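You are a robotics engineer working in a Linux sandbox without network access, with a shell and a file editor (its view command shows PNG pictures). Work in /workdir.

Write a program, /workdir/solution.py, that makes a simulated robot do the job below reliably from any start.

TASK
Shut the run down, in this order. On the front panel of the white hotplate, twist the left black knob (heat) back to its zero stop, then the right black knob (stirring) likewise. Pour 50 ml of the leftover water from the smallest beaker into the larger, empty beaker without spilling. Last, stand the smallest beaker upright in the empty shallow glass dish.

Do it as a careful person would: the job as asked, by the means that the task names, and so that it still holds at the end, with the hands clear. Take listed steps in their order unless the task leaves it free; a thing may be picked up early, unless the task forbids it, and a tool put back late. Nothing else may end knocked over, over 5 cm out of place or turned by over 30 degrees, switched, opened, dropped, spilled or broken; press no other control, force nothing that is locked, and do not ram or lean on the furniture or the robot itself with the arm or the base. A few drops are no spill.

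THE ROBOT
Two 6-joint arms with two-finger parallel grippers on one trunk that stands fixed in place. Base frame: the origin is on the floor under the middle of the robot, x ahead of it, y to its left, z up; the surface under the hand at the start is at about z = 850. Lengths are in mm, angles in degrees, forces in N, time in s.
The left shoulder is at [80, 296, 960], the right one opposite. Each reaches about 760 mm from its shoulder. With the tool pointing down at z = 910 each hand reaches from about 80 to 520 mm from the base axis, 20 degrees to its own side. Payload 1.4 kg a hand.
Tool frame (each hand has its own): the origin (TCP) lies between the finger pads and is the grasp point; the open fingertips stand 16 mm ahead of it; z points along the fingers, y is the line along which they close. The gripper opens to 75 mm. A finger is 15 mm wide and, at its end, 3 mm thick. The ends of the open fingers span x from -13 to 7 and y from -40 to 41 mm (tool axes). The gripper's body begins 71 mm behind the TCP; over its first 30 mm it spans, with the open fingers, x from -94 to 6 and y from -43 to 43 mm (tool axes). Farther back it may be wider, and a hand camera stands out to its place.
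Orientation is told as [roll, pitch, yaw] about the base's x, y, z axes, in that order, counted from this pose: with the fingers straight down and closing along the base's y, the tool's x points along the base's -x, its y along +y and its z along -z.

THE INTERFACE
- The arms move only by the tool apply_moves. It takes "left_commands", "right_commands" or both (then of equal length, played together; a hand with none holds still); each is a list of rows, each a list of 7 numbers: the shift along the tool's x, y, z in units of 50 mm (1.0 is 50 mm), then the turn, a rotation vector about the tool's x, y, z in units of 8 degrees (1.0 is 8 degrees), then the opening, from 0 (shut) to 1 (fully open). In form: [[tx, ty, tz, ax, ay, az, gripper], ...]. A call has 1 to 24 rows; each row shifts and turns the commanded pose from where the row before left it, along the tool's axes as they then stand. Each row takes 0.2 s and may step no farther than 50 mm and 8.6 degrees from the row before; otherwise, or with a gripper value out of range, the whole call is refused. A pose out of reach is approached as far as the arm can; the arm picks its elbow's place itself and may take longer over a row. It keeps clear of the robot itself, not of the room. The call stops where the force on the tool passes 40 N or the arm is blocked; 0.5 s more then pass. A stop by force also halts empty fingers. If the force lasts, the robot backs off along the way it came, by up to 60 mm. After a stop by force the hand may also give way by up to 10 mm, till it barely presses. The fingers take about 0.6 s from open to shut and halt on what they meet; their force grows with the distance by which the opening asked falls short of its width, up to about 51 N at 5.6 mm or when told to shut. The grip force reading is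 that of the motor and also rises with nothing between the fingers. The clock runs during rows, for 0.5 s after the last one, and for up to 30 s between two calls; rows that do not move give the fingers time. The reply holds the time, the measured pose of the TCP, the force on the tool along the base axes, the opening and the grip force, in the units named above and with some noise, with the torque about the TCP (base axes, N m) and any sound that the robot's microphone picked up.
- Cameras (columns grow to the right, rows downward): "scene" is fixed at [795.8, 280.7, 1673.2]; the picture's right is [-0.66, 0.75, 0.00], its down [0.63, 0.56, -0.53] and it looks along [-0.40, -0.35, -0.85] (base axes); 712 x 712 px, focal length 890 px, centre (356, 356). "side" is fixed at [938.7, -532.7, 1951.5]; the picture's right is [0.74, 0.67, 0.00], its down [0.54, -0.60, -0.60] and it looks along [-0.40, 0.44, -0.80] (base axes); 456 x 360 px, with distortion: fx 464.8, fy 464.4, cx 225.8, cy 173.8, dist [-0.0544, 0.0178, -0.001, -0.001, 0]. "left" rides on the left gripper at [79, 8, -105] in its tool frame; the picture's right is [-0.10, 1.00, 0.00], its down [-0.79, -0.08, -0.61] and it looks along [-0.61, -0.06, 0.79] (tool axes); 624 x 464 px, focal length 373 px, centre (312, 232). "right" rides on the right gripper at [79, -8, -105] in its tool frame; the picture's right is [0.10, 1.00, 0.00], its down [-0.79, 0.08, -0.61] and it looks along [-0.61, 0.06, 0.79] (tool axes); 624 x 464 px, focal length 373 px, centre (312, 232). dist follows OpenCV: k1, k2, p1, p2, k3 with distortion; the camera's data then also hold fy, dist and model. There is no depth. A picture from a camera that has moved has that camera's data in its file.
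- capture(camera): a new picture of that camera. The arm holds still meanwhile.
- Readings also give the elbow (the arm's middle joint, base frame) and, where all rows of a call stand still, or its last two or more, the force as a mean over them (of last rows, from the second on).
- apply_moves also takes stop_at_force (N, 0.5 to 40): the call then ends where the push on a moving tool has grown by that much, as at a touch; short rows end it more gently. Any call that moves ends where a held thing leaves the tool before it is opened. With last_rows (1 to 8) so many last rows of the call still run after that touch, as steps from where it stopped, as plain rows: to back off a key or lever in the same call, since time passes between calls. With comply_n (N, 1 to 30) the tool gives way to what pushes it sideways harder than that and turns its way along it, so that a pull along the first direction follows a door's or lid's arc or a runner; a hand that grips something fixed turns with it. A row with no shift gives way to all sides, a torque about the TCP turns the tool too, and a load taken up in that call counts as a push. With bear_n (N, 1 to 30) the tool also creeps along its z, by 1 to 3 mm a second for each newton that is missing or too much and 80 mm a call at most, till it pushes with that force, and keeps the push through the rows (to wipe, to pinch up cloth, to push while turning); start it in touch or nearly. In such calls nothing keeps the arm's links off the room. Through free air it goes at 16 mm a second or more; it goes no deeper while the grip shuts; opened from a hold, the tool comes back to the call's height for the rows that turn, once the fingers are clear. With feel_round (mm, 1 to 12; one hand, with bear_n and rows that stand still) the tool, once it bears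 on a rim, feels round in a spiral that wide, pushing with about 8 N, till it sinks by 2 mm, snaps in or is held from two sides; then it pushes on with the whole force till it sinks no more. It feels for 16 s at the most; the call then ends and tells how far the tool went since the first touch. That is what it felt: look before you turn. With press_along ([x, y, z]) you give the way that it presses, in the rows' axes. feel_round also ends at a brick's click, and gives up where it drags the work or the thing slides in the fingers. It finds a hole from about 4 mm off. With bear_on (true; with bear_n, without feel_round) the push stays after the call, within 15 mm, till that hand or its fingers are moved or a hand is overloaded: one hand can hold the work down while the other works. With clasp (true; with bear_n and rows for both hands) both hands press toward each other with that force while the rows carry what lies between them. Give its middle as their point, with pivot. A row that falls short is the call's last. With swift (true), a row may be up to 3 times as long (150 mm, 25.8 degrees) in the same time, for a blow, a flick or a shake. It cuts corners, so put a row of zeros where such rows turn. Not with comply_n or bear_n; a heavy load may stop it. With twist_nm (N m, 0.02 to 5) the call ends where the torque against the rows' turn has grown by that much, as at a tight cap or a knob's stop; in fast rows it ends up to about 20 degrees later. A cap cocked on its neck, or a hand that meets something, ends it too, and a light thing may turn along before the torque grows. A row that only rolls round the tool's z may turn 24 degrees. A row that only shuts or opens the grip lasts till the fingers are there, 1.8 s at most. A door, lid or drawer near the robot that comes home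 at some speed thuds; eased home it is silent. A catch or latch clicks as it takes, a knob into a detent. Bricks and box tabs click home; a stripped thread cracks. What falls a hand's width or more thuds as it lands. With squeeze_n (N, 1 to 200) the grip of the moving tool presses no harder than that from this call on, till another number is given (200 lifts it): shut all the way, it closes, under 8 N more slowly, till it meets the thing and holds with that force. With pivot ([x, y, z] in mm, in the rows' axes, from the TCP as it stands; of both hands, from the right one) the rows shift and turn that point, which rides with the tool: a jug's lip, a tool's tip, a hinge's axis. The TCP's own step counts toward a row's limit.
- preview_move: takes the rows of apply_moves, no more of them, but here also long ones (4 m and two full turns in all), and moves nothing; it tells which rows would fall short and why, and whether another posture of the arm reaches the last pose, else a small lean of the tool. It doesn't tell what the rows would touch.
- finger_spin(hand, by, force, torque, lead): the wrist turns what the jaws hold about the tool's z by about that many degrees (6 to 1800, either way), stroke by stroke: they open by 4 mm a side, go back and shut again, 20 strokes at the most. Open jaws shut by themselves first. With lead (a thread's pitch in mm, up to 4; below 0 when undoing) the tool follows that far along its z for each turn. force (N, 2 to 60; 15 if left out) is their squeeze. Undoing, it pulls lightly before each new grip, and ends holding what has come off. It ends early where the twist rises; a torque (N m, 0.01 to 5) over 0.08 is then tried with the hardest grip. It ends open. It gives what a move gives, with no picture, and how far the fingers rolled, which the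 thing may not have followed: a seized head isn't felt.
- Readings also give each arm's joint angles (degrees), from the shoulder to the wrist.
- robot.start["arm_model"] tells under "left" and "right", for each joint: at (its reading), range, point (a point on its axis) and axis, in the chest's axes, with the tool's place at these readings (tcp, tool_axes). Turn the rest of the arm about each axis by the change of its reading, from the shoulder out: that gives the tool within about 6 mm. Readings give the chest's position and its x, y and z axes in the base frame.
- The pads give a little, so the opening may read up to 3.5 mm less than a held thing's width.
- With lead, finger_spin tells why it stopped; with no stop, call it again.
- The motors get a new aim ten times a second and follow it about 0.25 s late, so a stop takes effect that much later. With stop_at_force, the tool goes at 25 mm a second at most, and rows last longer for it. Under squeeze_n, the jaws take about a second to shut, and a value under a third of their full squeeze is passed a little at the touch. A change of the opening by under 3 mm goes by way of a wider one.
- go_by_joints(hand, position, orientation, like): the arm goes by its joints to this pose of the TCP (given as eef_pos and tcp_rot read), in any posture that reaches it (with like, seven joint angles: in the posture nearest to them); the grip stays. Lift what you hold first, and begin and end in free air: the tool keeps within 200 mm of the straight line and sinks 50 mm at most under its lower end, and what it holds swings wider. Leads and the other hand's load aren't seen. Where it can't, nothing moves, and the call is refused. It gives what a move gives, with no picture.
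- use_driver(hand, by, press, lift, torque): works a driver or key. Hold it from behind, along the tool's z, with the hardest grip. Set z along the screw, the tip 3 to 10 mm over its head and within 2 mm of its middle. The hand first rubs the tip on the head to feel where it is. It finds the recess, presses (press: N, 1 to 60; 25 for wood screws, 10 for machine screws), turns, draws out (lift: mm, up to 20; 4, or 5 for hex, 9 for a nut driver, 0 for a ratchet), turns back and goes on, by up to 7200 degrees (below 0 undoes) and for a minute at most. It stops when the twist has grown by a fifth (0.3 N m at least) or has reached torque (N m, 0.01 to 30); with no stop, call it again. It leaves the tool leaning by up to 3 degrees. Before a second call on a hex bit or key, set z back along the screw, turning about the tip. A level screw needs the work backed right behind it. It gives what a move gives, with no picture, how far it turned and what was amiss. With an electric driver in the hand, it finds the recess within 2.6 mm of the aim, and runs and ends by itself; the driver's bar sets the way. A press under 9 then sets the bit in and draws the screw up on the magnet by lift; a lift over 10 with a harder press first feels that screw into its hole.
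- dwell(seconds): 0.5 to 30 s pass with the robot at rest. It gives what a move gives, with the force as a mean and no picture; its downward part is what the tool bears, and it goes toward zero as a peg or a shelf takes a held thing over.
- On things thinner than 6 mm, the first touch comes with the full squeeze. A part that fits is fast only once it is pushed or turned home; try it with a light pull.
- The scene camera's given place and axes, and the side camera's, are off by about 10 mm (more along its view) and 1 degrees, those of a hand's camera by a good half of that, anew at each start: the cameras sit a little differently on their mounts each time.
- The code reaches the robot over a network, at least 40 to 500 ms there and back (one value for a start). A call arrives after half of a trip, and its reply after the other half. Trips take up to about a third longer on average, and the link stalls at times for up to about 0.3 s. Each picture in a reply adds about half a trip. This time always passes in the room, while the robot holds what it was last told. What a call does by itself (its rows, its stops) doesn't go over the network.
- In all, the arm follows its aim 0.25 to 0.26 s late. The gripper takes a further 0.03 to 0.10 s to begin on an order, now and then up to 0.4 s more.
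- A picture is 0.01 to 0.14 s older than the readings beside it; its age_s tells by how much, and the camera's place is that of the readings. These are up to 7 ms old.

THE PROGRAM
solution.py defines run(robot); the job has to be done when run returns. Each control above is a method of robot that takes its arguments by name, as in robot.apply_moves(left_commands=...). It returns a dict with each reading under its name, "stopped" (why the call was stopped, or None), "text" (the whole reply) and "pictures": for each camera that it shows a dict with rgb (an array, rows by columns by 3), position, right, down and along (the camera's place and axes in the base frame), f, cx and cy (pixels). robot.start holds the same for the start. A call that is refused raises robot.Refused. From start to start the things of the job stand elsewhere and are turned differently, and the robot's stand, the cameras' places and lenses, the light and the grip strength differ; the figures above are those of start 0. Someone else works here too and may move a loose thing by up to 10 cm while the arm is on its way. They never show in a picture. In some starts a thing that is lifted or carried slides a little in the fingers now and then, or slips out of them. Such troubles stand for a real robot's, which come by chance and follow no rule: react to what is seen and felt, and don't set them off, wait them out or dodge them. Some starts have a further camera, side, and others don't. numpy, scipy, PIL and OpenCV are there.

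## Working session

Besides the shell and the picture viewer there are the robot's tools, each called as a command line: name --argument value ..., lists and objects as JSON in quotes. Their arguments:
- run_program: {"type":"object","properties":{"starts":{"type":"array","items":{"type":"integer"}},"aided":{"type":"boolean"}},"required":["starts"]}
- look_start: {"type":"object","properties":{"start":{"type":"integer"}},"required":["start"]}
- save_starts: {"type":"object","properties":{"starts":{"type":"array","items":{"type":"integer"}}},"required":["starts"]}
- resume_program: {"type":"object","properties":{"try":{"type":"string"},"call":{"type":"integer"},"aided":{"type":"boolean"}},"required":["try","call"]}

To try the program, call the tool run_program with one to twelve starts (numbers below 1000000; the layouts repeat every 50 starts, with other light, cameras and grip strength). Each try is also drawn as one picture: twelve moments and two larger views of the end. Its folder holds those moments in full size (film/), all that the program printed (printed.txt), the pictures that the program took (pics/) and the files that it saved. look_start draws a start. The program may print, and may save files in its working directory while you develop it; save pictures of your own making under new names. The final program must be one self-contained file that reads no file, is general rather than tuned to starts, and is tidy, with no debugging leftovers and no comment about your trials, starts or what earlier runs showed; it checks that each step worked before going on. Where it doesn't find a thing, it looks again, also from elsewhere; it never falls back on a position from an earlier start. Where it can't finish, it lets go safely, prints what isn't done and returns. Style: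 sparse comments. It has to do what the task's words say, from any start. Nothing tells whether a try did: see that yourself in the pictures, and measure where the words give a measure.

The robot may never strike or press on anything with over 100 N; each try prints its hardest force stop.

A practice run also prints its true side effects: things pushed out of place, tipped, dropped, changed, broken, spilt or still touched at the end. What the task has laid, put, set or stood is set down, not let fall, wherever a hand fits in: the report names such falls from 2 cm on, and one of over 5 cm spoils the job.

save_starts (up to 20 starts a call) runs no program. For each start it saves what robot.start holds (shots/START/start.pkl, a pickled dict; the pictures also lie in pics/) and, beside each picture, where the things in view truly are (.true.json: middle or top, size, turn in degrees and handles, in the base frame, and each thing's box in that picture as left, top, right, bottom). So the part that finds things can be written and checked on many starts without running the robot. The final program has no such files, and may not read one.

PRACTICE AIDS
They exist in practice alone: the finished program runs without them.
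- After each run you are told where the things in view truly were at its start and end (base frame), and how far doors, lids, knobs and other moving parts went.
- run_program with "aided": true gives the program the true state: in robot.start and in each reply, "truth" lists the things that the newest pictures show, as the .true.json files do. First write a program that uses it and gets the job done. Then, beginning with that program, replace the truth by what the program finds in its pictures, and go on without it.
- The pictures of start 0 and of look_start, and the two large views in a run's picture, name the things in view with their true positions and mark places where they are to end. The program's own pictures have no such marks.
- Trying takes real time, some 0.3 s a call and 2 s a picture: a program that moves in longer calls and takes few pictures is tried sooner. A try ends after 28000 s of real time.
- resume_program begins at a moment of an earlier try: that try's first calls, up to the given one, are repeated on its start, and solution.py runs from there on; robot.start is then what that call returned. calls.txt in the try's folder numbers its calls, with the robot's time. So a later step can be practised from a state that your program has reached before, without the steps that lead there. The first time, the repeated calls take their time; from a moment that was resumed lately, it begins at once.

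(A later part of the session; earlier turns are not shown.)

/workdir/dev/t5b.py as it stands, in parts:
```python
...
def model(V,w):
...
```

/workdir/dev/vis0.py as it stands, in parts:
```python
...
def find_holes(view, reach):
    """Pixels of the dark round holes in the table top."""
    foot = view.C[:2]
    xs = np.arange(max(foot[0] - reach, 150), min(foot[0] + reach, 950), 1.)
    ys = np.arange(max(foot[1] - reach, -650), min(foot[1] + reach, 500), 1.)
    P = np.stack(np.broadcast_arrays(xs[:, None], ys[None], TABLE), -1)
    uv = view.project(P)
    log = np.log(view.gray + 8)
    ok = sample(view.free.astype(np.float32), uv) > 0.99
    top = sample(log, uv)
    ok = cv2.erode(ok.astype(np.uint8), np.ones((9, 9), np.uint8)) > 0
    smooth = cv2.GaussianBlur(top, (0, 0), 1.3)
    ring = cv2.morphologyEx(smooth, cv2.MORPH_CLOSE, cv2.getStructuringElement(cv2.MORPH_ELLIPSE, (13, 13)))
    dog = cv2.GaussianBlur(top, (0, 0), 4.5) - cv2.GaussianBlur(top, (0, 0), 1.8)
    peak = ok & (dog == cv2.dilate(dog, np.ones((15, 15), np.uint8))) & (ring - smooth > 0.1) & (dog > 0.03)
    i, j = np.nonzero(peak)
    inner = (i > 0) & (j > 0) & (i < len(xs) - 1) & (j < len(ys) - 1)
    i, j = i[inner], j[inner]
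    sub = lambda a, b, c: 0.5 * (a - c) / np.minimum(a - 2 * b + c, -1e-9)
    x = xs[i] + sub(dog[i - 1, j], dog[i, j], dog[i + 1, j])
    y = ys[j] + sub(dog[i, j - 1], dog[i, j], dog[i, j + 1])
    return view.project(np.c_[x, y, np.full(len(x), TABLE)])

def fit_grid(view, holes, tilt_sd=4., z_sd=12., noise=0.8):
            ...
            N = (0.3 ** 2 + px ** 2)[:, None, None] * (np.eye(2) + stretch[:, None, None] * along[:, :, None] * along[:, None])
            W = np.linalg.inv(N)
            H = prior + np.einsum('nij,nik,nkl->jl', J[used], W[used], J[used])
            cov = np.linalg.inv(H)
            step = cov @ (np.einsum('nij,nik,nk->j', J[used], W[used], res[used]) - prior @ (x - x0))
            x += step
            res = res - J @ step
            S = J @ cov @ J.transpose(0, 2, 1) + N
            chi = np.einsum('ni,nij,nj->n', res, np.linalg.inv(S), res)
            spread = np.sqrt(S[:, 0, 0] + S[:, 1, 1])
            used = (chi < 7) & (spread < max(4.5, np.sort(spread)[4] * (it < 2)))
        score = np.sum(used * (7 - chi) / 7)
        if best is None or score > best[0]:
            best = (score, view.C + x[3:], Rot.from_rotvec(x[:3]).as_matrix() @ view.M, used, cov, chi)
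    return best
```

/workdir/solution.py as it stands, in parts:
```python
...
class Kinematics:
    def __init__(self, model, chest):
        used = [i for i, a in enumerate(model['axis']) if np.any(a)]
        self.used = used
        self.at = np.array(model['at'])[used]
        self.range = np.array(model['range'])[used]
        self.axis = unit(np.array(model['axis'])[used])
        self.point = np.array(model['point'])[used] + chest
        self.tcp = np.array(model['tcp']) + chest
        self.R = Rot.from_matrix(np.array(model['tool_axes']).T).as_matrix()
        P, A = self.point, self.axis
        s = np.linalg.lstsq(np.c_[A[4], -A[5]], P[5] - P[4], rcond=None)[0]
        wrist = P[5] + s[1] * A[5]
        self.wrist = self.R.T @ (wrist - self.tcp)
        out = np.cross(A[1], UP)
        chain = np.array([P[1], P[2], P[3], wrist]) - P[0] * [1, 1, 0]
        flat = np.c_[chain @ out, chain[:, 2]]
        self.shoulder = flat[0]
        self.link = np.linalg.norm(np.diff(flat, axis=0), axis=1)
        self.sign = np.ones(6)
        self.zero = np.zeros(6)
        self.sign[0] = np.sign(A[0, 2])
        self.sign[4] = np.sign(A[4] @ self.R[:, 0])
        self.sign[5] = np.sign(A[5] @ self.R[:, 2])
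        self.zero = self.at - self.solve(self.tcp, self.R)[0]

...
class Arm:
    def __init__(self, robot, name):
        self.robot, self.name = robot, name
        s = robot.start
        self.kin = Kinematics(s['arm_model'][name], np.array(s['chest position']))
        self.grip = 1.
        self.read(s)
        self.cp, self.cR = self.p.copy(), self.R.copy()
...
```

```bash
cd /workdir; cat > src/a_base.py <<'E'
"""Turn both hotplate knobs to zero, pour 50 ml into the larger beaker, stand the small beaker in the dish.

Units are mm and degrees. The joint readings are a few degrees off, so each hand finds its true pose from the
hole lattice of the table top, and everything is planned in the frame of that lattice.
"""
import cv2
import numpy as np
from scipy.optimize import least_squares, minimize
from scipy.sparse import coo_matrix
from scipy.sparse.csgraph import dijkstra
from scipy.spatial.transform import Rotation as Rot

TABLE = 850.
HOLE_PITCH = 25.
X, Y, UP = np.eye(3)
DOWN_POSE = np.diag([-1., 1., -1.])


class Trouble(Exception):
    """A step cannot be done."""


def unit(v):
    v = np.asarray(v, float)
    return v / np.maximum(np.linalg.norm(v, axis=-1, keepdims=True), 1e-9)


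def norm(v):
    return np.linalg.norm(v, axis=-1)


def spin(vector):
    vector = np.asarray(vector, float)
    return Rot.from_rotvec(vector.reshape(-1, 3), degrees=True).as_matrix().reshape(vector.shape + (3,))


def turn(axis, angle):
    return spin(unit(axis) * np.asarray(angle, float)[..., None])


def rotvec(R):
    return Rot.from_matrix(R).as_rotvec(degrees=True)


def aim(heading, dip):
    """Tool axes with the fingers closing level; a dip of 90 is straight down."""
    return turn(UP, heading) @ turn(Y, np.asarray(dip) - 90.) @ DOWN_POSE


def bearing(v):
    return np.degrees(np.arctan2(v[..., 1], v[..., 0]))


def toward(heading):
    return turn(UP, heading) @ X


def wrap(angle):
    return (angle + 180) % 360 - 180


def mesh(*axes):
    return np.stack(np.meshgrid(*axes, indexing='ij'), -1).reshape(-1, len(axes)).astype(float)


def span(limit, step):
    return np.arange(-(limit // step), limit // step + 1) * step


def place(p, R, points):
    """Points given in the frames (p, R), as seen from outside."""
    return p[..., None, :] + points @ np.swapaxes(R, -1, -2)


def between(a, b, s):
    """Poses at the shares s of the way from pose a to pose b."""
    s = np.asarray(s, float)[:, None]
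    return a[0] + (b[0] - a[0]) * s, spin(rotvec(b[1] @ a[1].T) * s) @ a[1]


class Kinematics:
    """Closed-form model of a yaw, three-pitch, yaw, roll arm."""

    def __init__(self, model, chest):
        used = [i for i, axis in enumerate(model['axis']) if np.any(axis)]
        self.at = np.array(model['at'])[used]
        self.range = np.array(model['range'])[used]
        self.axis = A = unit(np.array(model['axis'])[used])
        self.point = P = np.array(model['point'])[used] + chest
        self.tcp = np.array(model['tcp']) + chest
        self.R = Rot.from_matrix(np.array(model['tool_axes']).T).as_matrix()
        wrist = P[5] + np.linalg.lstsq(np.c_[A[4], -A[5]], P[5] - P[4], rcond=None)[0][1] * A[5]
        self.wrist = self.R.T @ (wrist - self.tcp)
        self.foot = P[0] * [1, 1, 0]
        chain = np.array([P[1], P[2], P[3], wrist]) - self.foot
        flat = np.c_[chain @ np.cross(A[1], UP), chain[:, 2]]
        self.shoulder = flat[0]
        self.link = norm(np.diff(flat, axis=0))
        self.sign = np.sign([A[0, 2], 1, 1, 1, A[4] @ self.R[:, 0], A[5] @ self.R[:, 2]])
        self.zero = np.zeros(6)
        self.zero = self.at - self.solve(self.tcp, self.R)[0]

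    def forward(self, q):
        """Tool pose, and each joint's axis and a point on it."""
        R, t, axes, points = np.eye(3), np.zeros(3), [], []
        for axis, point, S in zip(self.axis, self.point, turn(self.axis, q - self.at)):
            axes.append(R @ axis)
            points.append(R @ point + t)
            R, t = R @ S, R @ (point - S @ point) + t
        return R @ self.tcp + t, R @ self.R, np.array(axes), np.array(points)

    def solve(self, p, R):
        """Joint angles, the margin to the limits of the reach, and the places of elbow, forearm end and wrist."""
        wrist = p + R @ self.wrist
        out = unit((wrist - self.foot) * [1, 1, 0])
        side = np.cross(UP, out)
        z = R[..., 2]
        lean = np.sum(z * side, -1)
        way = unit(z - lean[..., None] * side)
        knuckle = wrist - self.link[2] * way
        origin = self.foot + out * self.shoulder[0] + UP * self.shoulder[1]
        r, h = np.sum((knuckle - origin) * out, -1), (knuckle - origin)[..., 2]
        a, b = self.link[:2]
        reach = np.hypot(r, h)
        bend = np.arccos(np.clip((reach ** 2 - a * a - b * b) / (2 * a * b), -1, 1))
        upper = np.arctan2(r, h) - np.arctan2(b * np.sin(bend), a + b * np.cos(bend))
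        hand = np.arctan2(np.sum(way * out, -1), way[..., 2]) % (2 * np.pi)
        x0 = np.cross(side, way)
        roll = np.arctan2(np.sum(np.cross(x0, R[..., 0]) * z, -1), np.sum(x0 * R[..., 0], -1))
        angles = [np.arctan2(out[..., 1], out[..., 0]), upper, bend, hand - upper - bend,
                  -np.arcsin(np.clip(lean, -1, 1)), roll]
        q = np.degrees(np.stack(angles, -1)) * self.sign + self.zero
        margin = np.minimum(np.minimum(q - self.range[:, 0], self.range[:, 1] - q).min(-1), (a + b - reach) / 2)
        elbow = origin + a * (np.sin(upper)[..., None] * out + np.cos(upper)[..., None] * UP)
        return q, margin, np.stack([elbow, knuckle, wrist], -2)
E
cat > src/b_view.py <<'E'


def sample(image, uv):
    flat = np.clip(uv, -1e4, 1e4).astype(np.float32).reshape(-1, 2)
    padded = np.zeros((-(-len(flat) // 4096) * 4096, 2), np.float32)
    padded[:len(flat)] = flat
    out = cv2.remap(image, padded.reshape(-1, 4096, 2), None, cv2.INTER_LINEAR)
    return out.reshape((-1,) + image.shape[2:])[:len(flat)].reshape(uv.shape[:-1] + image.shape[2:])


def blur(image, sigma):
    return cv2.GaussianBlur(image, (0, 0), sigma)


class View:
    """A hand camera's picture; C is the camera's place and M holds its axes as columns."""

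    def __init__(self, picture):
        self.rgb = picture['rgb']
        self.gray = cv2.cvtColor(self.rgb, cv2.COLOR_RGB2GRAY).astype(np.float32)
        self.log = np.log(self.gray + 10)
        self.C = np.array(picture['position'], float)
        self.M = Rot.from_matrix(np.array([picture[k] for k in ('right', 'down', 'along')], float).T).as_matrix()
        self.f = picture['f']
        self.centre = np.array([picture['cx'], picture['cy']]) - 0.5
        self.free = np.ones_like(self.gray)
        self.fields = {}

    def project(self, points, camera=None):
        C, M = camera or (self.C, self.M)
        local = (points - C) @ M
        return local[..., :2] / np.maximum(local[..., 2:], 1e-3) * self.f + self.centre

    def rays(self, uv):
        return np.c_[(uv - self.centre) / self.f, np.ones(len(uv))]

    def hide(self, points):
        hull = cv2.convexHull(np.clip(self.project(points), -5e3, 5e3).astype(np.int32))
        cv2.fillConvexPoly(self.free, hull, 0.)
        cv2.polylines(self.free, [hull], True, 0., 7)

    def find_holes(self, reach=420):
        """Pixels of the dark round holes in the table top."""
        xs, ys = (self.C[i] + span(reach, 1.) for i in (0, 1))
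        uv = self.project(np.stack(np.broadcast_arrays(xs[:, None], ys, TABLE), -1))
        seen = cv2.erode(sample(self.free, uv), np.ones((9, 9)), borderValue=0) > 0.99
        top = sample(self.log, uv)
        smooth = blur(top, 1.3)
        closed = cv2.morphologyEx(smooth, cv2.MORPH_CLOSE, cv2.getStructuringElement(cv2.MORPH_ELLIPSE, (13, 13)))
        spot = blur(top, 4.5) - blur(top, 1.8)
        i, j = np.nonzero(seen & (spot == cv2.dilate(spot, np.ones((15, 15)))) & (closed - smooth > 0.1) & (spot > 0.03))
        x = xs[i] + peak_shift(spot[i - 1, j], spot[i, j], spot[i + 1, j])
        y = ys[j] + peak_shift(spot[i, j - 1], spot[i, j], spot[i, j + 1])
        return self.project(np.c_[x, y, np.full(len(x), TABLE)])

    def fit_lattice(self):
        """Camera pose and covariance that put the holes on a lattice through the origin, or None."""
        rays = self.rays(self.find_holes())
        if len(rays) < 10:
            return None

        def to_table(x):
            C, M = self.C + x[3:], spin(np.degrees(x[:3])) @ self.M
            way = rays @ M.T
            return C, M, way * ((TABLE - C[2]) / np.minimum(way[:, 2:], -0.02))

        first = (self.C + to_table(np.zeros(6))[2])[:, :2]
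        gaps = norm(first[:, None] - first) / HOLE_PITCH
        regular = (abs(gaps - 1) < 0.2).sum(1) - 2 * ((gaps < 0.7).sum(1) - 1)
        prior = np.diag(np.r_[np.radians([4, 4, 4]), 100, 100, 12] ** -2.)
        best_score, best = 9, None
        for seed in np.argsort(norm(first - self.C[:2]) / 150 - np.minimum(regular, 4))[:6]:
            start = np.r_[0, 0, 0, off_lattice(first[seed]), 0]
            x, used = start.copy(), np.arange(len(rays)) == seed
            for step in range(14):
                C, M, way = to_table(x)
                miss = off_lattice(C[:2] + way[:, :2])
                slide = np.concatenate([np.tile(np.eye(2), (len(way), 1, 1)), (-way[:, :2] / way[:, 2:])[..., None]], 2)
                J = np.concatenate([slide @ np.cross(way[:, None], np.eye(3)), slide], 2)
                along = way[:, :2] / way[:, 2:]
                size = 0.3 ** 2 + (0.8 * norm(way) / self.f) ** 2
                noise = size[:, None, None] * (np.eye(2) + along[:, :, None] * along[:, None])
                JW = J[used].transpose(0, 2, 1) @ np.linalg.inv(noise[used])
                cov = np.linalg.inv(prior + (JW @ J[used]).sum(0))
                change = cov @ (np.einsum('nij,nj->i', JW, miss[used]) - prior @ (x - start))
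                x += change
                miss -= J @ change
                S = J @ cov @ J.transpose(0, 2, 1) + noise
                chi = np.einsum('ni,nij,nj->n', miss, np.linalg.inv(S), miss)
                spread = np.sqrt(S[:, 0, 0] + S[:, 1, 1])
                used = (chi < 7) & (spread < max(4.5, np.sort(spread)[4] * (step < 2)))
            score = np.sum(used * (1 - chi / 7))
            if score > best_score:
                best_score, best = score, to_table(x)[:2] + (cov,)
        self.lattice_score = best_score
        return best


def off_lattice(xy):
    return np.round(xy / HOLE_PITCH) * HOLE_PITCH - xy


def peak_shift(before, top, after):
    return 0.5 * (before - after) / np.minimum(before - 2 * top + after, -1e-9)
E
cat > src/c_hand.py <<'E'


OPEN = 75.
# Slices of a finger: tool z, least tool x, thickness. The greatest x is 6 throughout.
FINGER = np.array([[16.4, -3, 2.7], [8, -11, 4], [0.4, -18, 5.2], [-13, -30, 7.5], [-27, -42, 13], [-42, -55, 20],
                   [-57, -69, 26], [-71, -81, 27]])
FINGER_OUTER_EDGE = np.array([[5.8, 2.7, 14.3], [5.9, 7.5, -13.2], [6.3, 25.7, -57.2]])
FINGER_INNER_EDGE = np.array([[-2.7, 0.1, 16.4], [-17.6, 0.1, 0.4], [-41.7, 1.7, -26.8]])
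PALM = mesh(np.linspace(-94, 6, 5), np.linspace(-50, 50, 5), [-71, -101])
JOINT_FRICTION = np.array([0.18, 0.42, 0.38, 0.33, 0.3, 0.25])
JOINT_SAG = np.array([0, 1.3, 1.0, 5.5, 5.5, 5.5])    # degrees per N m


def finger_slices(width, side):
    return [mesh(np.linspace(x, 6, 2 + int(-x / 16)), side * (width / 2 + np.array([0, s])), [z]) for z, x, s in FINGER]


class Hand:
    """One arm: its true pose from readings and pictures, and moves that make up for its soft joints."""

    def __init__(self, robot, name, lattice):
        start = robot.start
        self.robot, self.name, self.lattice = robot, name, lattice
        self.kin = Kinematics(start['arm_model'][name], np.array(start['chest position']))
        self.side = np.sign(self.kin.foot[1])
        self.error = np.zeros(9)    # six joint offsets and a shift of the base
        self.cov = np.diag(np.array([0.6, 0.6, 0.7, 2.5, 2.2, 2.5, 5, 5, 5]) ** 2)
        self.bias, self.way = np.zeros(6), np.zeros(6)
        self.grip, self.weight = 1., 0.
        self.read(start)
        self.sent, self.goal = self.reading, self.q
        view, (p, R) = View(start['pictures'][name]), self.reading
        self.mount = self.given_mount = R.T @ (view.C - p), R.T @ view.M

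    def read(self, reply):
        R = Rot.from_euler('xyz', reply[self.name + '_tcp_rot'], degrees=True).as_matrix() @ DOWN_POSE
        self.reading = np.array(reply[self.name + '_eef_pos'], float), R
        self.q = self.kin.solve(*self.reading)[0]
        self.width = reply[self.name + '_width']
        self.force = np.array(reply[self.name + '_force'])

    @property
    def pose(self):
        p, R = self.kin.forward(self.q + self.error[:6])[:2]
        return p + self.error[6:], R

    @property
    def camera(self):
        p, R = self.pose
        return p + R @ self.mount[0], R @ self.mount[1]

    def solve(self, p, R):
        """Readings that give these true poses, their margin to the limits, and the places of the joints."""
        q, margin, joints = self.kin.solve(p - self.error[6:], R)
        q = q - self.error[:6]
        spare = np.minimum(q - self.kin.range[:, 0], self.kin.range[:, 1] - q).min(-1)
        return q, np.minimum(margin, spare), joints + self.error[6:]

    def sag(self, q):
        p, _, axes, points = self.kin.forward(q)
        return JOINT_SAG * np.sum(axes * np.cross(p - points, UP), -1) * self.weight / 1000

    def send(self, poses, **options):
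        """Play commanded poses as rows. False if the arm was stopped or fell short."""
        for first in range(0, len(poses), 24):
            rows = []
            for p, R in poses[first:first + 24]:
                p0, R0 = self.sent
                rows.append(np.r_[R0.T @ (p - p0) / 50, rotvec(R0.T @ R) / 8, self.grip].tolist())
                self.sent = p, R
            reply = self.robot.apply_moves(**{self.name + '_commands': rows}, **options)
            self.read(reply)
            if reply['stopped'] or 'out of reach' in reply['text']:
                self.sent, self.goal = self.reading, self.q
                return False
        return True

    def follow(self, P, R, learn=True, **options):
        """Go through true poses, one a row, leading each joint by its friction and sag."""
        poses, last, anchor = [], self.sent, self.q
        for q in self.solve(P, R)[0]:
            moving = abs(q - anchor) > 0.08
            self.way = np.where(moving, np.sign(q - anchor), self.way)
            anchor = np.where(moving, q, anchor)
            command = q + self.bias + self.sag(q) + JOINT_FRICTION * self.way
            pose = self.kin.forward(np.clip(command, self.kin.range[:, 0] + 0.7, self.kin.range[:, 1] - 0.7))[:2]
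            parts = 1 + int(max(norm(pose[0] - last[0]) / 45, norm(rotvec(last[1].T @ pose[1])) / 8))
            poses += zip(*between(last, pose, np.arange(1, parts + 1) / parts))
            last, self.goal = pose, q
        arrived = self.send(poses, **options)
        if arrived and learn:
            self.bias = np.clip(self.bias + 0.8 * (self.goal - self.q), -2.5, 2.5)
        return arrived

    def glide(self, P, R, speed=150., rate=30., **options):
        """Go along a path of true poses with a soft start and end."""
        p0, R0 = self.pose
        P, R = np.r_[[p0], P], np.r_[[R0], R]
        turns = rotvec(R[1:] @ R[:-1].transpose(0, 2, 1))
        swing = abs(np.diff(self.solve(P, R)[0], axis=0)).max(1)
        cost = np.max([norm(np.diff(P, axis=0)) / speed, norm(turns) / rate, swing / (1.5 * rate)], 0) + 1e-6
        clock = np.r_[0, np.cumsum(cost)]
        pace = np.ones(int(clock[-1] / 0.2) + 3)
        pace = np.minimum(pace, np.minimum(np.cumsum(pace), np.cumsum(pace)[::-1]) / 3)
        at = np.interp(np.cumsum(pace) / pace.sum() * clock[-1], clock, np.arange(len(P)))
        i = np.minimum(at.astype(int), len(turns) - 1)
        s = (at - i)[:, None]
        return self.follow(P[i] + (P[i + 1] - P[i]) * s, spin(turns[i] * s) @ R[i], **options)

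    def line(self, p, R, **options):
        return self.glide(*between(self.pose, (p, R), np.linspace(0, 1, 9)[1:]), **options)

    def settle(self, p, R, within=1.2, tries=4):
        for _ in range(tries):
            now = self.pose
            if norm(now[0] - p) < within and norm(rotvec(now[1].T @ R)) < 0.6 * within:
                break
            if not self.follow(np.array([p] * 2), np.array([R] * 2)):
                return False
        return True

    def jaws(self, width, squeeze=200):
        self.grip = width / OPEN
        self.send([self.sent] * (3 if width else 6), squeeze_n=squeeze)

    def capture(self):
        view = View(self.robot.capture(camera=self.name)['pictures'][self.name])
        R = view.M @ self.given_mount[1].T
        self.q = self.kin.solve(view.C - R @ self.given_mount[0], R)[0]
        view.width = self.width
        return view

    def look(self):
        """Take a picture, and correct the pose by the holes in it."""
        view = self.capture()
        view.C, view.M = self.camera
        view.hide(place(*self.pose, PALM))
        for side in (1, -1):
            slices = finger_slices(self.width, side)
            for a, b in zip(slices, slices[1:]):
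                view.hide(place(*self.pose, np.r_[a, b]))
        self.loosen(1)
        fit = view.fit_lattice()
        view.sure = fit is not None and self.correct(*fit)
        (view.C, view.M), view.tool = self.camera, self.pose
        return view

    def loosen(self, amount):
        self.cov += np.diag((amount * np.array([0.1, 0.12, 0.12, 0.2, 0.2, 0.2, 0.4, 0.4, 0.4])) ** 2)

    def correct(self, C, M, cov):
        """Kalman step. Tilt and height go first, as they tell which lattice cell the camera is over."""
        _, _, axes, points = self.kin.forward(self.q + self.error[:6])
        C0, M0 = self.camera
        H = np.zeros((6, 9))
        H[:3, :6] = np.radians(axes.T)
        H[3:, :6] = np.radians(np.cross(axes, C0 - self.error[6:] - points).T)
        H[3:, 6:] = np.eye(3)
        S = H @ self.cov @ H.T + cov + np.diag([0.001 ** 2] * 3 + [0.3 ** 2] * 3)
        miss = np.r_[np.radians(rotvec(M @ M0.T)), C - C0]
        known = [0, 1, 2, 5]
        expected = S[3:5, known] @ np.linalg.solve(S[np.ix_(known, known)], miss[known])
        origin = self.lattice.get('origin', expected - miss[3:5])
        miss[3:5] = expected - off_lattice(miss[3:5] + origin - expected)
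        if miss @ np.linalg.solve(S, miss) > 60:
            self.loosen(3)
            return False
        self.lattice['origin'] = origin
        gain = self.cov @ H.T @ np.linalg.inv(S)
        self.error = self.error + gain @ miss
        self.cov = self.cov - gain @ S @ gain.T
        return True

    def find_mount(self, views):
        """Fit the camera's true place on the hand to the outline of the dark fingers in these pictures."""
        def camera(x):
            return self.given_mount[0] + x[:3], spin(x[3:]) @ self.given_mount[1]

        def outline(width):
            s = np.linspace(0.08, 0.92, 12)[:, None]
            parts = [((a + (b - a) * s + Y * width / 2) * [1, side, 1], unit(b - a) * [1, side, 1] + 0 * s, side * out + 0 * s)
                     for side in (1, -1) for edge, out in ((FINGER_OUTER_EDGE, 1), (FINGER_INNER_EDGE, -1))
                     for a, b in zip(edge, edge[1:])]
            return [np.concatenate(column) for column in zip(*parts)]

        outlines = [outline(view.width) for view in views]
        shifts = mesh(span(14, 1.), span(14, 1.), span(32, 2.)) @ self.given_mount[1].T
        score = 0
        for view, (P, _, out) in zip(views, outlines):
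            slope = cv2.Sobel(blur(view.log, 2), cv2.CV_32F, 1, 0)
            score += np.clip(sample(slope, view.project(P - shifts[:, None], self.given_mount)), -0.5, 0.5) @ out[:, 0]
        x = np.r_[shifts[np.argmax(score)], 0, 0, 0]
        for reach in (6, 3, 2):
            edges, steps = [], span(reach, 0.25)[:, None]
            for view, (P, T, out) in zip(views, outlines):
                uv = view.project(P, camera(x))
                normal = unit(view.project(P + T, camera(x)) - uv)[:, ::-1] * [1, -1]
                normal *= np.sign(normal[:, :1]) * out
                rise = np.diff([sample(blur(view.gray, 0.8), uv[:, None] + normal[:, None] * (steps + d)) for d in (-.5, .5)], axis=0)[0]
                top = rise.argmax(1)
                good = (rise.max(1) > 6) & (top > 0) & (top < len(steps) - 1)
                edges.append((view, P[good], (uv + normal * steps[top])[good], normal[good]))

            def misfit(x):
                misses = [np.sum((view.project(P, camera(x)) - uv) * normal, 1) / 0.4 for view, P, uv, normal in edges]
                return np.concatenate(misses + [x / [20, 20, 20, 0.4, 0.4, 0.4]])

            fit = least_squares(misfit, x, loss='cauchy')
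            x = fit.x
        self.mount = camera(x)
        self.mount_fit = np.sum(abs(fit.fun[:-6]) < 2) / sum(len(P) for P, _, _ in outlines)
        return self.mount_fit > 0.4
E
cat > dev/hooks.py <<'E'


import pickle
LOG = []
np.set_printoptions(precision=1, suppress=True, linewidth=200)
TAG = ['']
_look, _capture, _send = Hand.look, Hand.capture, Hand.send
TRUTH = {}
class Spy:
    def __init__(self, robot):
        self._r = robot; self.start = robot.start; self.Refused = robot.Refused; self.n = 0; self.clock = 0
        self.note(robot.start)
    def note(self, r):
        for t in r.get('truth') or []: TRUTH[t['name']] = t
        self.clock = r.get('clock', self.clock)
        self.last = r
        return r
    def __getattr__(self, k):
        f = getattr(self._r, k)
        def g(**kw):
            self.n += 1
            return self.note(f(**kw))
        return g
def capture(self):
    v = _capture(self)
    LOG.append(dict(tag=TAG[0], cam=self.name, pic=self.robot.last['pictures'][self.name], q=self.q, width=self.width, p=self.pose[0], truth=dict(TRUTH), call=self.robot.n, clock=self.robot.clock))
    v.index = len(LOG) - 1
    return v
def look(self):
    before = self.camera
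    v = _look(self)
    LOG[v.index].update(C=v.C, M=v.M, tool=v.tool, sure=v.sure, free=np.packbits(v.free > 0.5), mount=self.mount, error=self.error.copy())
    print(f'  [{v.index}] c{self.robot.n} look {self.name} {TAG[0]} sure {v.sure} score {getattr(v, "lattice_score", 0):.0f} jump', self.camera[0] - before[0], rotvec(self.camera[1] @ before[1].T), 'tcp', v.tool[0])
    return v
VERB = [False]
def send(self, poses, **kw):
    ok = _send(self, poses, **kw)
    if not ok: print('  STOP', self.name, self.robot.last['stopped'], [l for l in self.robot.last['text'].split('\n') if 'reach' in l], self.pose[0], self.force)
    snd = [l for l in self.robot.last['text'].split('\n') if 'sound' in l or 'heard' in l]
    if VERB[0] or snd: print(f'  c{self.robot.n} t{self.robot.clock:.1f} {self.name} rows {len(poses)} p', self.pose[0], 'qerr', np.round(self.goal - self.q, 2).tolist(), 'bias', self.bias, 'F', self.force, 'w', self.width, snd)
    return ok
Hand.look, Hand.capture, Hand.send = look, capture, send
def extra(robot, cam, tag=''):
    LOG.append(dict(tag=tag, cam=cam, pic=robot.capture(camera=cam)['pictures'][cam], truth=dict(TRUTH)))
def save(robot, **more):
    pickle.dump(dict(start=robot.start, log=LOG, **more), open('log.pkl', 'wb'))
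E
cat > dev/x1.py <<'E'

VERB[0] = True
def run(robot):
    robot = Spy(robot)
    lat = {}
    L, Rt = Hand(robot, 'left', lat), Hand(robot, 'right', lat)
    for h in (L, Rt):
        p, R = h.pose
        h.line(p * [1, 1, 0] + [0, 0, 985], R)
        park = (np.array([330., min(p[1], 260) if h.side > 0 else -300, 1060]), aim(-10 * h.side, 36))
        h.line(*park)
        TAG[0] = 'fingers'
        vs = [h.capture()]
        h.jaws(30); vs.append(h.capture()); h.jaws(75)
        print(h.name, h.find_mount(vs), h.mount_fit, h.mount[0] - h.given_mount[0], rotvec(h.mount[1] @ h.given_mount[1].T))
        h.park = park
    views = {'left': [((330, 210, 1060), -3, 62), ((340, 80, 1060), -12, 62), ((430, 130, 1045), -10, 77), ((440, 20, 1045), -25, 77)],
             'right': [((330, -270, 1060), 8, 62), ((350, -100, 1060), 15, 62), ((440, -200, 1045), 10, 77), ((450, -70, 1045), 25, 77)]}
    for h in (L, Rt):
        TAG[0] = 'survey'
        for p, hd, dip in views[h.name]:
            p = np.array(p, float); R = aim(hd, dip)
            print('margin', h.solve(p, R)[1])
            if h.solve(p, R)[1] < 2: R = aim(hd, dip - 8)
            h.line(p, R)
            h.look()
        print(h.name, 'error', h.error, lat)
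        h.line(*h.park)
    save(robot)
E
cat > build.sh <<'E'
#!/bin/bash
# usage: build.sh [dev files...]   (no args: the clean program)
cd /workdir
cat src/*.py > solution.py
for f in "$@"; do cat dev/$f.py >> solution.py; done
python -m py_compile solution.py
E
chmod +x build.sh; ./build.sh hooks x1; python - <<'E'
import pickle
exec(open('solution.py').read())
class R: start=pickle.load(open('shots/0/start.pkl','rb'))
for n,vs in {'left': [((330, 260, 1060), -10, 36),((330, 210, 1060), -3, 62), ((340, 80, 1060), -12, 62), ((430, 130, 1045), -10, 77), ((440, 20, 1045), -25, 77)],
             'right': [((330, -270, 1060), 8, 62), ((350, -100, 1060), 15, 62), ((440, -200, 1045), 10, 77), ((450, -70, 1045), 25, 77)]}.items():
    h=Hand(R,n,{})
    print(h.pose,h.mount)
    for p,hd,d in vs: print(h.solve(np.array(p,float),aim(hd,d))[:2])
E
```

```text
(array([387.1, 222.6, 886.8]), array([[-1., -0., -0.],
       [-0.,  1., -0.],
       [ 0., -0., -1.]])) (array([  78.4,    8.1, -105.2]), array([[-0.1, -0.8, -0.6],
       [ 1. , -0.1, -0.1],
       [-0. , -0.6,  0.8]]))
(array([  7.4, -37. , 125.6,  37.5,  87.9,  -1.5]), np.float64(49.38734390288505))
(array([ 20.9, -10.4,  97.2,  66.4,  98.3,  15.9]), np.float64(21.595003106416755))
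(array([ 41.3,   6.2,  81. ,  67.9, 103.3,  26.3]), np.float64(20.05195226925781))
(array([24.5, 34.7, 42.8, 90. , 93.2, 14.1]), np.float64(-1.9608286852970593))
(array([ 36.3,  53.3,  13.7, 100.2,  92.5,  11. ]), np.float64(-16.915125460892625))
(array([ 394.6, -298.6,  885.9]), array([[-1., -0., -0.],
       [-0.,  1., -0.],
       [ 0.,  0., -1.]])) (array([  79. ,   -7.8, -105.2]), array([[ 0.1, -0.8, -0.6],
       [ 1. ,  0.1,  0.1],
       [-0. , -0.6,  0.8]]))
(array([  6.1, -13.8,  99.9,  65.9,  89.1,  -1.7]), np.float64(22.12144693678951))
(array([ 37. ,   4.5,  83. ,  66.3, 100.1,  19.6]), np.float64(21.741227831043688))
(array([14.7, 29.4, 51.2, 86.4, 91.1,  4.6]), np.float64(1.5874399601218414))
(array([ 30.5,  52. ,  13.8, 101.3,  91.2,   5.3]), np.float64(-13.270429404056827))
```

```bash
cd /workdir; python - <<'E'
import pickle
exec(open('solution.py').read())
np.set_printoptions(precision=2)
D=pickle.load(open('runs/004_start0/log.pkl','rb'))
class R: start=D['start']
for n in ('left','right'):
    h=Hand(R,n,{}); print(n,h.given_mount[0])
    for e in D['log']:
        if e['cam']==n:
            v=View(e['pic']); print(e['tag'],e['R'].T@(v.C-e['p']), rotvec(e['R'].T@v.M@h.given_mount[1].T), e['pic'].get('age_s'))
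print({k:v for k,v in e['pic'].items() if k!='rgb'})
for n in range(0,40,4):
    class R: start=pickle.load(open(f'shots/{n}/start.pkl','rb'))
    print(n,[Hand(R,k,{}).given_mount[0] for k in ('left','right')], R.start['pictures']['left']['f'],R.start['pictures']['left']['rgb'].shape)
E
```

```text
left [  78.38    8.13 -105.19]
up [  78.57    7.62 -105.49] [-0.04 -0.04  0.01] 0.028
survey [  78.09    8.58 -105.45] [0.   0.01 0.04] 0.056
survey [  78.38    8.3  -105.43] [ 0.07  0.08 -0.01] 0.047
knob [  78.12    8.01 -105.27] [ 0.01  0.08 -0.07] 0.027
knob [  78.14    8.19 -105.01] [ 0.03  0.05 -0.01] 0.042
knob [  78.44    7.88 -104.87] [-0.02 -0.   -0.06] 0.056
knob half [  77.84    8.03 -104.8 ] [ 0.    0.1  -0.01] 0.053
knob shut [  77.97    7.99 -104.9 ] [ 0.03  0.07 -0.02] 0.033
survey [  78.01    7.85 -104.81] [0.06 0.05 0.01] 0.049
right [  79.01   -7.82 -105.15]
up [  78.88   -7.7  -104.74] [-0.02 -0.07  0.03] 0.028
survey [  78.87   -7.5  -104.95] [ 0.03 -0.03  0.05] 0.034
survey [  78.77   -7.56 -104.64] [-0.04 -0.1   0.06] 0.024
other [  79.16   -8.24 -104.45] [ 0.04 -0.13  0.03] 0.045
other [  79.23   -8.14 -104.38] [ 0.03 -0.1   0.06] 0.045
pre [  78.79   -7.51 -104.84] [ 0.07 -0.06  0.1 ] 0.047
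pre [  79.21   -7.74 -104.5 ] [ 0.04 -0.07  0.07] 0.038
pre [  79.03   -7.86 -104.47] [-0.   -0.08  0.09] 0.039
at [  78.88   -7.7  -104.8 ] [ 0.01 -0.06  0.11] 0.03
{'position': array([ 795.8,  280.7, 1673.2]), 'right': array([-0.66,  0.75,  0.  ]), 'down': array([ 0.63,  0.56, -0.53]), 'along': array([-0.4 , -0.35, -0.85]), 'f': 890.4, 'cx': 356.0, 'cy': 356.0, 'age_s': 0.061}
0 [array([  78.38,    8.13, -105.19]), array([  79.01,   -7.82, -105.15])] 373.1 (464, 624, 3)
4 [array([  79.06,    8.61, -105.7 ]), array([  79.36,   -7.37, -104.76])] 373.1 (464, 624, 3)
8 [array([  78.96,    7.18, -105.39]), array([  79.03,   -7.87, -104.83])] 373.1 (464, 624, 3)
12 [array([  80.17,    7.55, -105.32]), array([  79.6 ,   -7.89, -104.71])] 373.1 (464, 624, 3)
16 [array([  79.83,    7.77, -105.24]), array([  79.66,   -8.11, -104.76])] 373.1 (464, 624, 3)
20 [array([  79.9 ,    8.32, -105.32]), array([  79.63,   -7.59, -104.69])] 373.1 (464, 624, 3)
24 [array([  78.55,    7.88, -105.01]), array([  79.12,   -7.51, -104.78])] 373.1 (464, 624, 3)
28 [array([  78.85,    7.48, -104.78]), array([  78.95,   -7.89, -104.9 ])] 373.1 (464, 624, 3)
32 [array([  78.46,    7.68, -105.42]), array([  78.83,   -7.7 , -104.89])] 373.1 (464, 624, 3)
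36 [array([  78.7 ,    8.16, -105.38]), array([  79.02,   -7.49, -104.65])] 373.1 (464, 624, 3)
```

```bash
cd /workdir; python - <<'E'
s=open('src/c_hand.py').read()
s=s.replace("""        R = view.M @ self.given_mount[1].T
        self.q = self.kin.solve(view.C - R @ self.given_mount[0], R)[0]
""","")
open('src/c_hand.py','w').write(s)
s=open('dev/x1.py').read()
s=s.replace("((430, 130, 1045), -10, 77), ((440, 20, 1045), -25, 77)","((430, 150, 1030), -5, 70), ((420, 20, 1030), -22, 68)").replace("((440, -200, 1045), 10, 77), ((450, -70, 1045), 25, 77)","((440, -220, 1030), 10, 70), ((440, -80, 1030), 22, 68)")
open('dev/x1.py','w').write(s)
E
./build.sh hooks x1
```

```text
(no output)
```

run_program --starts '[50,58]' --aided true

```text
start 50: the program ran to its end; ended at 45 s after 30 calls; force stops 0; side effects: none; picture: runs/007_start50/film.png
truly, at the start (base frame, mm): heat knob middle [664.0, 138.0, 922.0], turned to 90.0 degrees (shut 0.0, open 280.0); stirring speed knob middle [664.0, 92.0, 922.0], turned to 90.0 degrees (shut 0.0, open 280.0); small beaker middle [510.0, -155.0, 886.0], turned -95.0 degrees; medium beaker middle [529.0, -276.0, 898.0], turned 82.0 degrees; petri dish middle [511.0, -29.0, 857.0], turned 8.0 degrees; purge tube connector middle [732.0, 115.0, 1019.0], turned -90.0 degrees; hotplate stirrer middle [758.0, 115.0, 1051.0], turned -90.0 degrees; paper strip middle [798.0, -368.0, 850.0], its own corners [[768.0, -96.0, 850.0], [769.0, -640.0, 850.0], [827.0, -640.0, 850.0], [826.0, -96.0, 850.0]], 100% lying open; purge tube middle [765.0, 162.0, 1036.0]; cell stand middle [800.0, 118.0, 953.0], turned -90.0 degrees; vent tube connector middle [798.0, 152.0, 1004.0], turned -90.0 degrees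; glass cell middle [811.0, 108.0, 988.0], turned -90.0 degrees; vent tube middle [802.0, 198.0, 1028.0]; cell cap middle [798.0, 115.0, 1024.0], turned -90.0 degrees
truly, at the end (base frame, mm): heat knob middle [664.0, 138.0, 922.0], turned to 90.0 degrees (shut 0.0, open 280.0); stirring speed knob middle [664.0, 92.0, 922.0], turned to 90.0 degrees (shut 0.0, open 280.0); small beaker middle [510.0, -155.0, 886.0], turned -95.0 degrees; medium beaker middle [529.0, -276.0, 898.0], turned 82.0 degrees; petri dish middle [511.0, -29.0, 857.0], turned 8.0 degrees; red crocodile clip middle [621.0, -521.0, 855.0], turned 0.0 degrees; purge tube connector middle [732.0, 115.0, 1019.0], turned -90.0 degrees; purge tube middle [765.0, 162.0, 1036.0]
truly, parts that move: heat knob turns from 0 (shut) to 280 (open) degrees: 90 at the start, 90 to 90 on the way, 90 at the end; stirring speed knob turns from 0 (shut) to 280 (open) degrees: 90 at the start, 90 to 90 on the way, 90 at the end; boss head clamp slides from -40 (shut) to 60 (open) mm: -20 at the start, -20 to -20 on the way, -20 at the end; clamp thumb screw turns from 0 (shut) to 180 (open) degrees: 0 at the start, 0 to 0 on the way, 0 at the end
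 0.38, -0.32, -0.37, -0.38] bias [ 0.  -0.1  0.1 -0.1  0.2  0.2] F [-3.7  3.6 -4.9] w 74.8 []
  [5] c16 look left survey sure True score 188 jump [-0.7 -0.6 -0.7] [0.2 0.  0.2] tcp [ 340.    80.  1058.9]
margin 13.75127688118144
  c17 t25.6 left rows 6 p [ 428.4  150.9 1030. ] qerr [0.01, 0.67, -0.94, 0.45, -0.03, 0.14] bias [-0.  -0.3  0.4 -0.4 -0.1 -0.1] F [-6.4  1.3 -4.2] w 74.8 []
  [6] c18 look left survey sure True score 188 jump [-0.  -1.   0.8] [-0.  -0.  -0.1] tcp [ 428.4  149.6 1031. ]
margin 8.51972204434945
  c19 t28.1 left rows 7 p [ 421.7   20.1 1031.1] qerr [0.13, -0.93, 1.85, -1.04, -0.05, -0.14] bias [-0.   0.2 -0.4  0.  -0.1  0. ] F [-5.1  5.  -5.4] w 74.8 []
  [7] c20 look left survey sure True score 187 jump [ 1.   0.5 -1.2] [0.2 0.  0.3] tcp [ 422.9   21.2 1029.7]
left error [ 0.2  0.1 -0.1 -1.5  1.4 -0.8  0.3  0.1 -1.5] {'origin': array([20.3, 14.8])}
  c21 t31.6 left rows 12 p [ 330.5  219.8 1060. ] qerr [-0.48, 0.11, -0.36, 0.68, -0.01, 0.02] bias [ 0.1 -0.5  1.1 -0.8 -0.2 -0.1] F [ 2.3 -0.8  3.1] w 74.8 []
margin 22.092125120780338
  c22 t33.7 right rows 7 p [ 330.  -271.1 1059.9] qerr [0.17, -0.34, 0.35, -0.41, 0.0, 0.42] bias [ 0.3  0.1 -0.3  0.2  0.4  0.1] F [-5.  -2.4 -6.3] w 74.8 []
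  [8] c23 look right survey sure True score 245 jump [ 3.8  3.5 -2. ] [ 1.5 -4.   0.3] tcp [ 337.3 -265.8 1066.7]
margin 17.979680720842993
  c24 t36.4 right rows 8 p [ 348.3  -98.6 1059.5] qerr [-0.45, 0.43, -0.68, 0.48, -0.32, -0.33] bias [ 0.4 -0.2 -0.  -0.1  0.4  0.4] F [-4.3 -6.  -5.6] w 74.8 []
  [9] c25 look right survey sure True score 199 jump [ 0.5  1.  -1.4] [-0.4  0.3 -0.1] tcp [ 348.5  -98.1 1057.3]
margin 13.57876743216704
  c26 t39.2 right rows 8 p [ 440.  -219.  1030.5] qerr [-0.2, -0.09, 0.24, -0.15, -0.18, -0.21] bias [ 0.   0.2 -0.6  0.3  0.2  0.2] F [-8.6 -0.6 -5.6] w 74.8 []
  [10] c27 look right survey sure True score 211 jump [-0.1 -0.2  0.5] [ 0.2 -0.1  0.2] tcp [ 440.  -218.6 1031.4]
margin 10.17289188022987
  c28 t41.7 right rows 7 p [ 440.   -79.  1030.6] qerr [-0.1, -0.25, 0.54, -0.31, -0.08, -0.37] bias [-0.1  0.1 -0.4  0.1  0.  -0. ] F [-5.7 -3.1 -4.1] w 74.8 []
  [11] c29 look right survey sure True score 198 jump [ 0.4 -0.6 -0.7] [-0.2  0.1 -0.1] tcp [ 440.5  -80.  1029.6]
right error [-0.5  0.  -0.2 -3.6 -1.1 -0.2 -8.   2.5 -0.7] {'origin': array([20.3, 14.8])}
  c30 t45.2 right rows 12 p [ 329.9 -302.  1060.2] qerr [0.61, 0.27, -0.29, 0.32, 0.49, 0.54] bias [-0.2 -0.1  0.1 -0.1 -0.1 -0.3] F [2.8 0.8 2.2] w 74.8 []

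start 58: the program ran to its end; ended at 46 s after 30 calls; force stops 0; side effects: none; picture: runs/007_start58/film.png
truly, at the start (base frame, mm): heat knob middle [714.0, 238.0, 922.0], turned to 90.0 degrees (shut 0.0, open 280.0); stirring speed knob middle [714.0, 192.0, 922.0], turned to 90.0 degrees (shut 0.0, open 280.0); small beaker middle [659.0, 74.0, 886.0], turned 132.0 degrees; medium beaker middle [613.0, -181.0, 898.0], turned 125.0 degrees; petri dish middle [579.0, 282.0, 857.0], turned 53.0 degrees; red crocodile clip middle [671.0, -421.0, 855.0], turned 0.0 degrees; purge tube connector middle [782.0, 215.0, 1019.0], turned -90.0 degrees; hotplate stirrer middle [808.0, 215.0, 1051.0], turned -90.0 degrees; purge tube middle [815.0, 262.0, 1036.0]
truly, at the end (base frame, mm): heat knob middle [714.0, 238.0, 922.0], turned to 90.0 degrees (shut 0.0, open 280.0); stirring speed knob middle [714.0, 192.0, 922.0], turned to 90.0 degrees (shut 0.0, open 280.0); small beaker middle [659.0, 74.0, 886.0], turned 132.0 degrees; medium beaker middle [613.0, -181.0, 898.0], turned 125.0 degrees; petri dish middle [579.0, 282.0, 857.0], turned 53.0 degrees; red crocodile clip middle [671.0, -421.0, 855.0], turned 0.0 degrees
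truly, parts that move: heat knob turns from 0 (shut) to 280 (open) degrees: 90 at the start, 90 to 90 on the way, 90 at the end; stirring speed knob turns from 0 (shut) to 280 (open) degrees: 90 at the start, 90 to 90 on the way, 90 at the end
[0.01, 0.24, -0.39, 0.06, 0.35, 0.11] bias [ 0.  -0.2  0.1 -0.2 -0.2 -0.1] F [-4.   4.8 -5. ] w 75.0 []
  [5] c16 look left survey sure True score 196 jump [ 0.4 -0.7 -1.6] [ 0.4 -0.1 -0. ] tcp [ 338.9   79.9 1057.6]
margin 15.694832131961306
  c17 t26.2 left rows 6 p [ 430.5  149.8 1031.3] qerr [-0.0, -0.02, 0.3, -0.1, -0.02, -0.11] bias [ 0.   0.  -0.2 -0.1  0.   0. ] F [-9.   2.9 -5.1] w 75.0 []
  [6] c18 look left survey sure True score 224 jump [-0.6 -0.9  1.1] [-0.3 -0.1 -0. ] tcp [ 430.   148.5 1032.6]
margin 9.24657488620926
  c19 t28.7 left rows 7 p [ 420.3   20.8 1030.9] qerr [0.0, 0.5, -0.71, 0.52, -0.24, 0.09] bias [ 0.  -0.   0.1 -0.2  0.  -0.1] F [-6.9  5.5 -4.4] w 75.0 []
  [7] c20 look left survey sure True score 195 jump [ 0.9  0.3 -1.3] [0.3 0.1 0.2] tcp [ 421.3   21.8 1029.2]
left error [-0.1  0.4  0.2  0.4  0.1 -3.  -1.7 -1.6 -0.5] {'origin': array([-14.3,  12.7])}
  c21 t32.4 left rows 13 p [ 329.9  259.4 1062.9] qerr [0.01, -0.1, 0.66, -0.46, 0.24, 0.02] bias [ 0.   0.4 -0.5  0.2 -0.2 -0. ] F [ 1.1 -0.6  1.1] w 75.0 []
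margin 22.156903712246873
  c22 t34.5 right rows 7 p [ 331.3 -270.8 1058.2] qerr [0.42, -0.24, -0.22, 0.34, 0.45, 0.29] bias [-0.4  0.1  0.1 -0.3 -0.5 -0.1] F [-2.8 -1.9 -4.4] w 74.8 []
  [8] c23 look right survey sure True score 167 jump [-0.6  0.1  0.1] [-0.4  1.9 -0.4] tcp [ 328.9 -271.8 1054.4]
margin 21.860323244203954
  c24 t37.2 right rows 8 p [ 349.8  -99.5 1059.6] qerr [0.01, -0.05, -0.02, -0.0, 0.11, -0.33] bias [-0.  -0.1 -0.1 -0.1 -0.1  0.1] F [-2.  -2.3 -1.9] w 74.8 []
  [9] c25 look right survey sure True score 197 jump [ 0.5  0.  -0. ] [-0.4  0.   0.1] tcp [ 350.2  -99.7 1059.2]
margin 18.558742619480228
  c26 t40.1 right rows 8 p [ 439.6 -219.9 1031.2] qerr [-0.08, 0.35, -0.23, 0.19, -0.03, 0.33] bias [-0.  -0.1 -0.1 -0.1 -0.  -0.1] F [-8.4 -0.4 -5.2] w 74.8 []
  [10] c27 look right survey sure True score 213 jump [0.2 1.9 0.5] [ 0.1 -0.   0. ] tcp [ 439.8 -217.8 1031.9]
margin 15.842055923064834
  c28 t42.6 right rows 7 p [ 440.6  -81.6 1030.6] qerr [0.26, 0.01, 0.13, -0.17, 0.03, -0.2] bias [-0.1  0.2 -0.3  0.1 -0.   0.1] F [3.2 2.2 2.6] w 74.8 []
  [11] c29 look right survey sure True score 200 jump [ 0.6 -0.4 -0.5] [-0.3  0.  -0.2] tcp [ 441.3  -82.7 1029.7]
right error [0.1 0.4 0.2 1.7 0.8 0.2 4.5 1.6 0.7] {'origin': array([-14.3,  12.7])}
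  c30 t46.1 right rows 12 p [ 331.1 -299.4 1060.3] qerr [-0.5, -0.15, 0.07, 0.23, -0.57, -0.11] bias [ 0.1  0.2 -0.2 -0.  -0.  -0. ] F [ 1.2  0.9 -0.6] w 74.8 []
```

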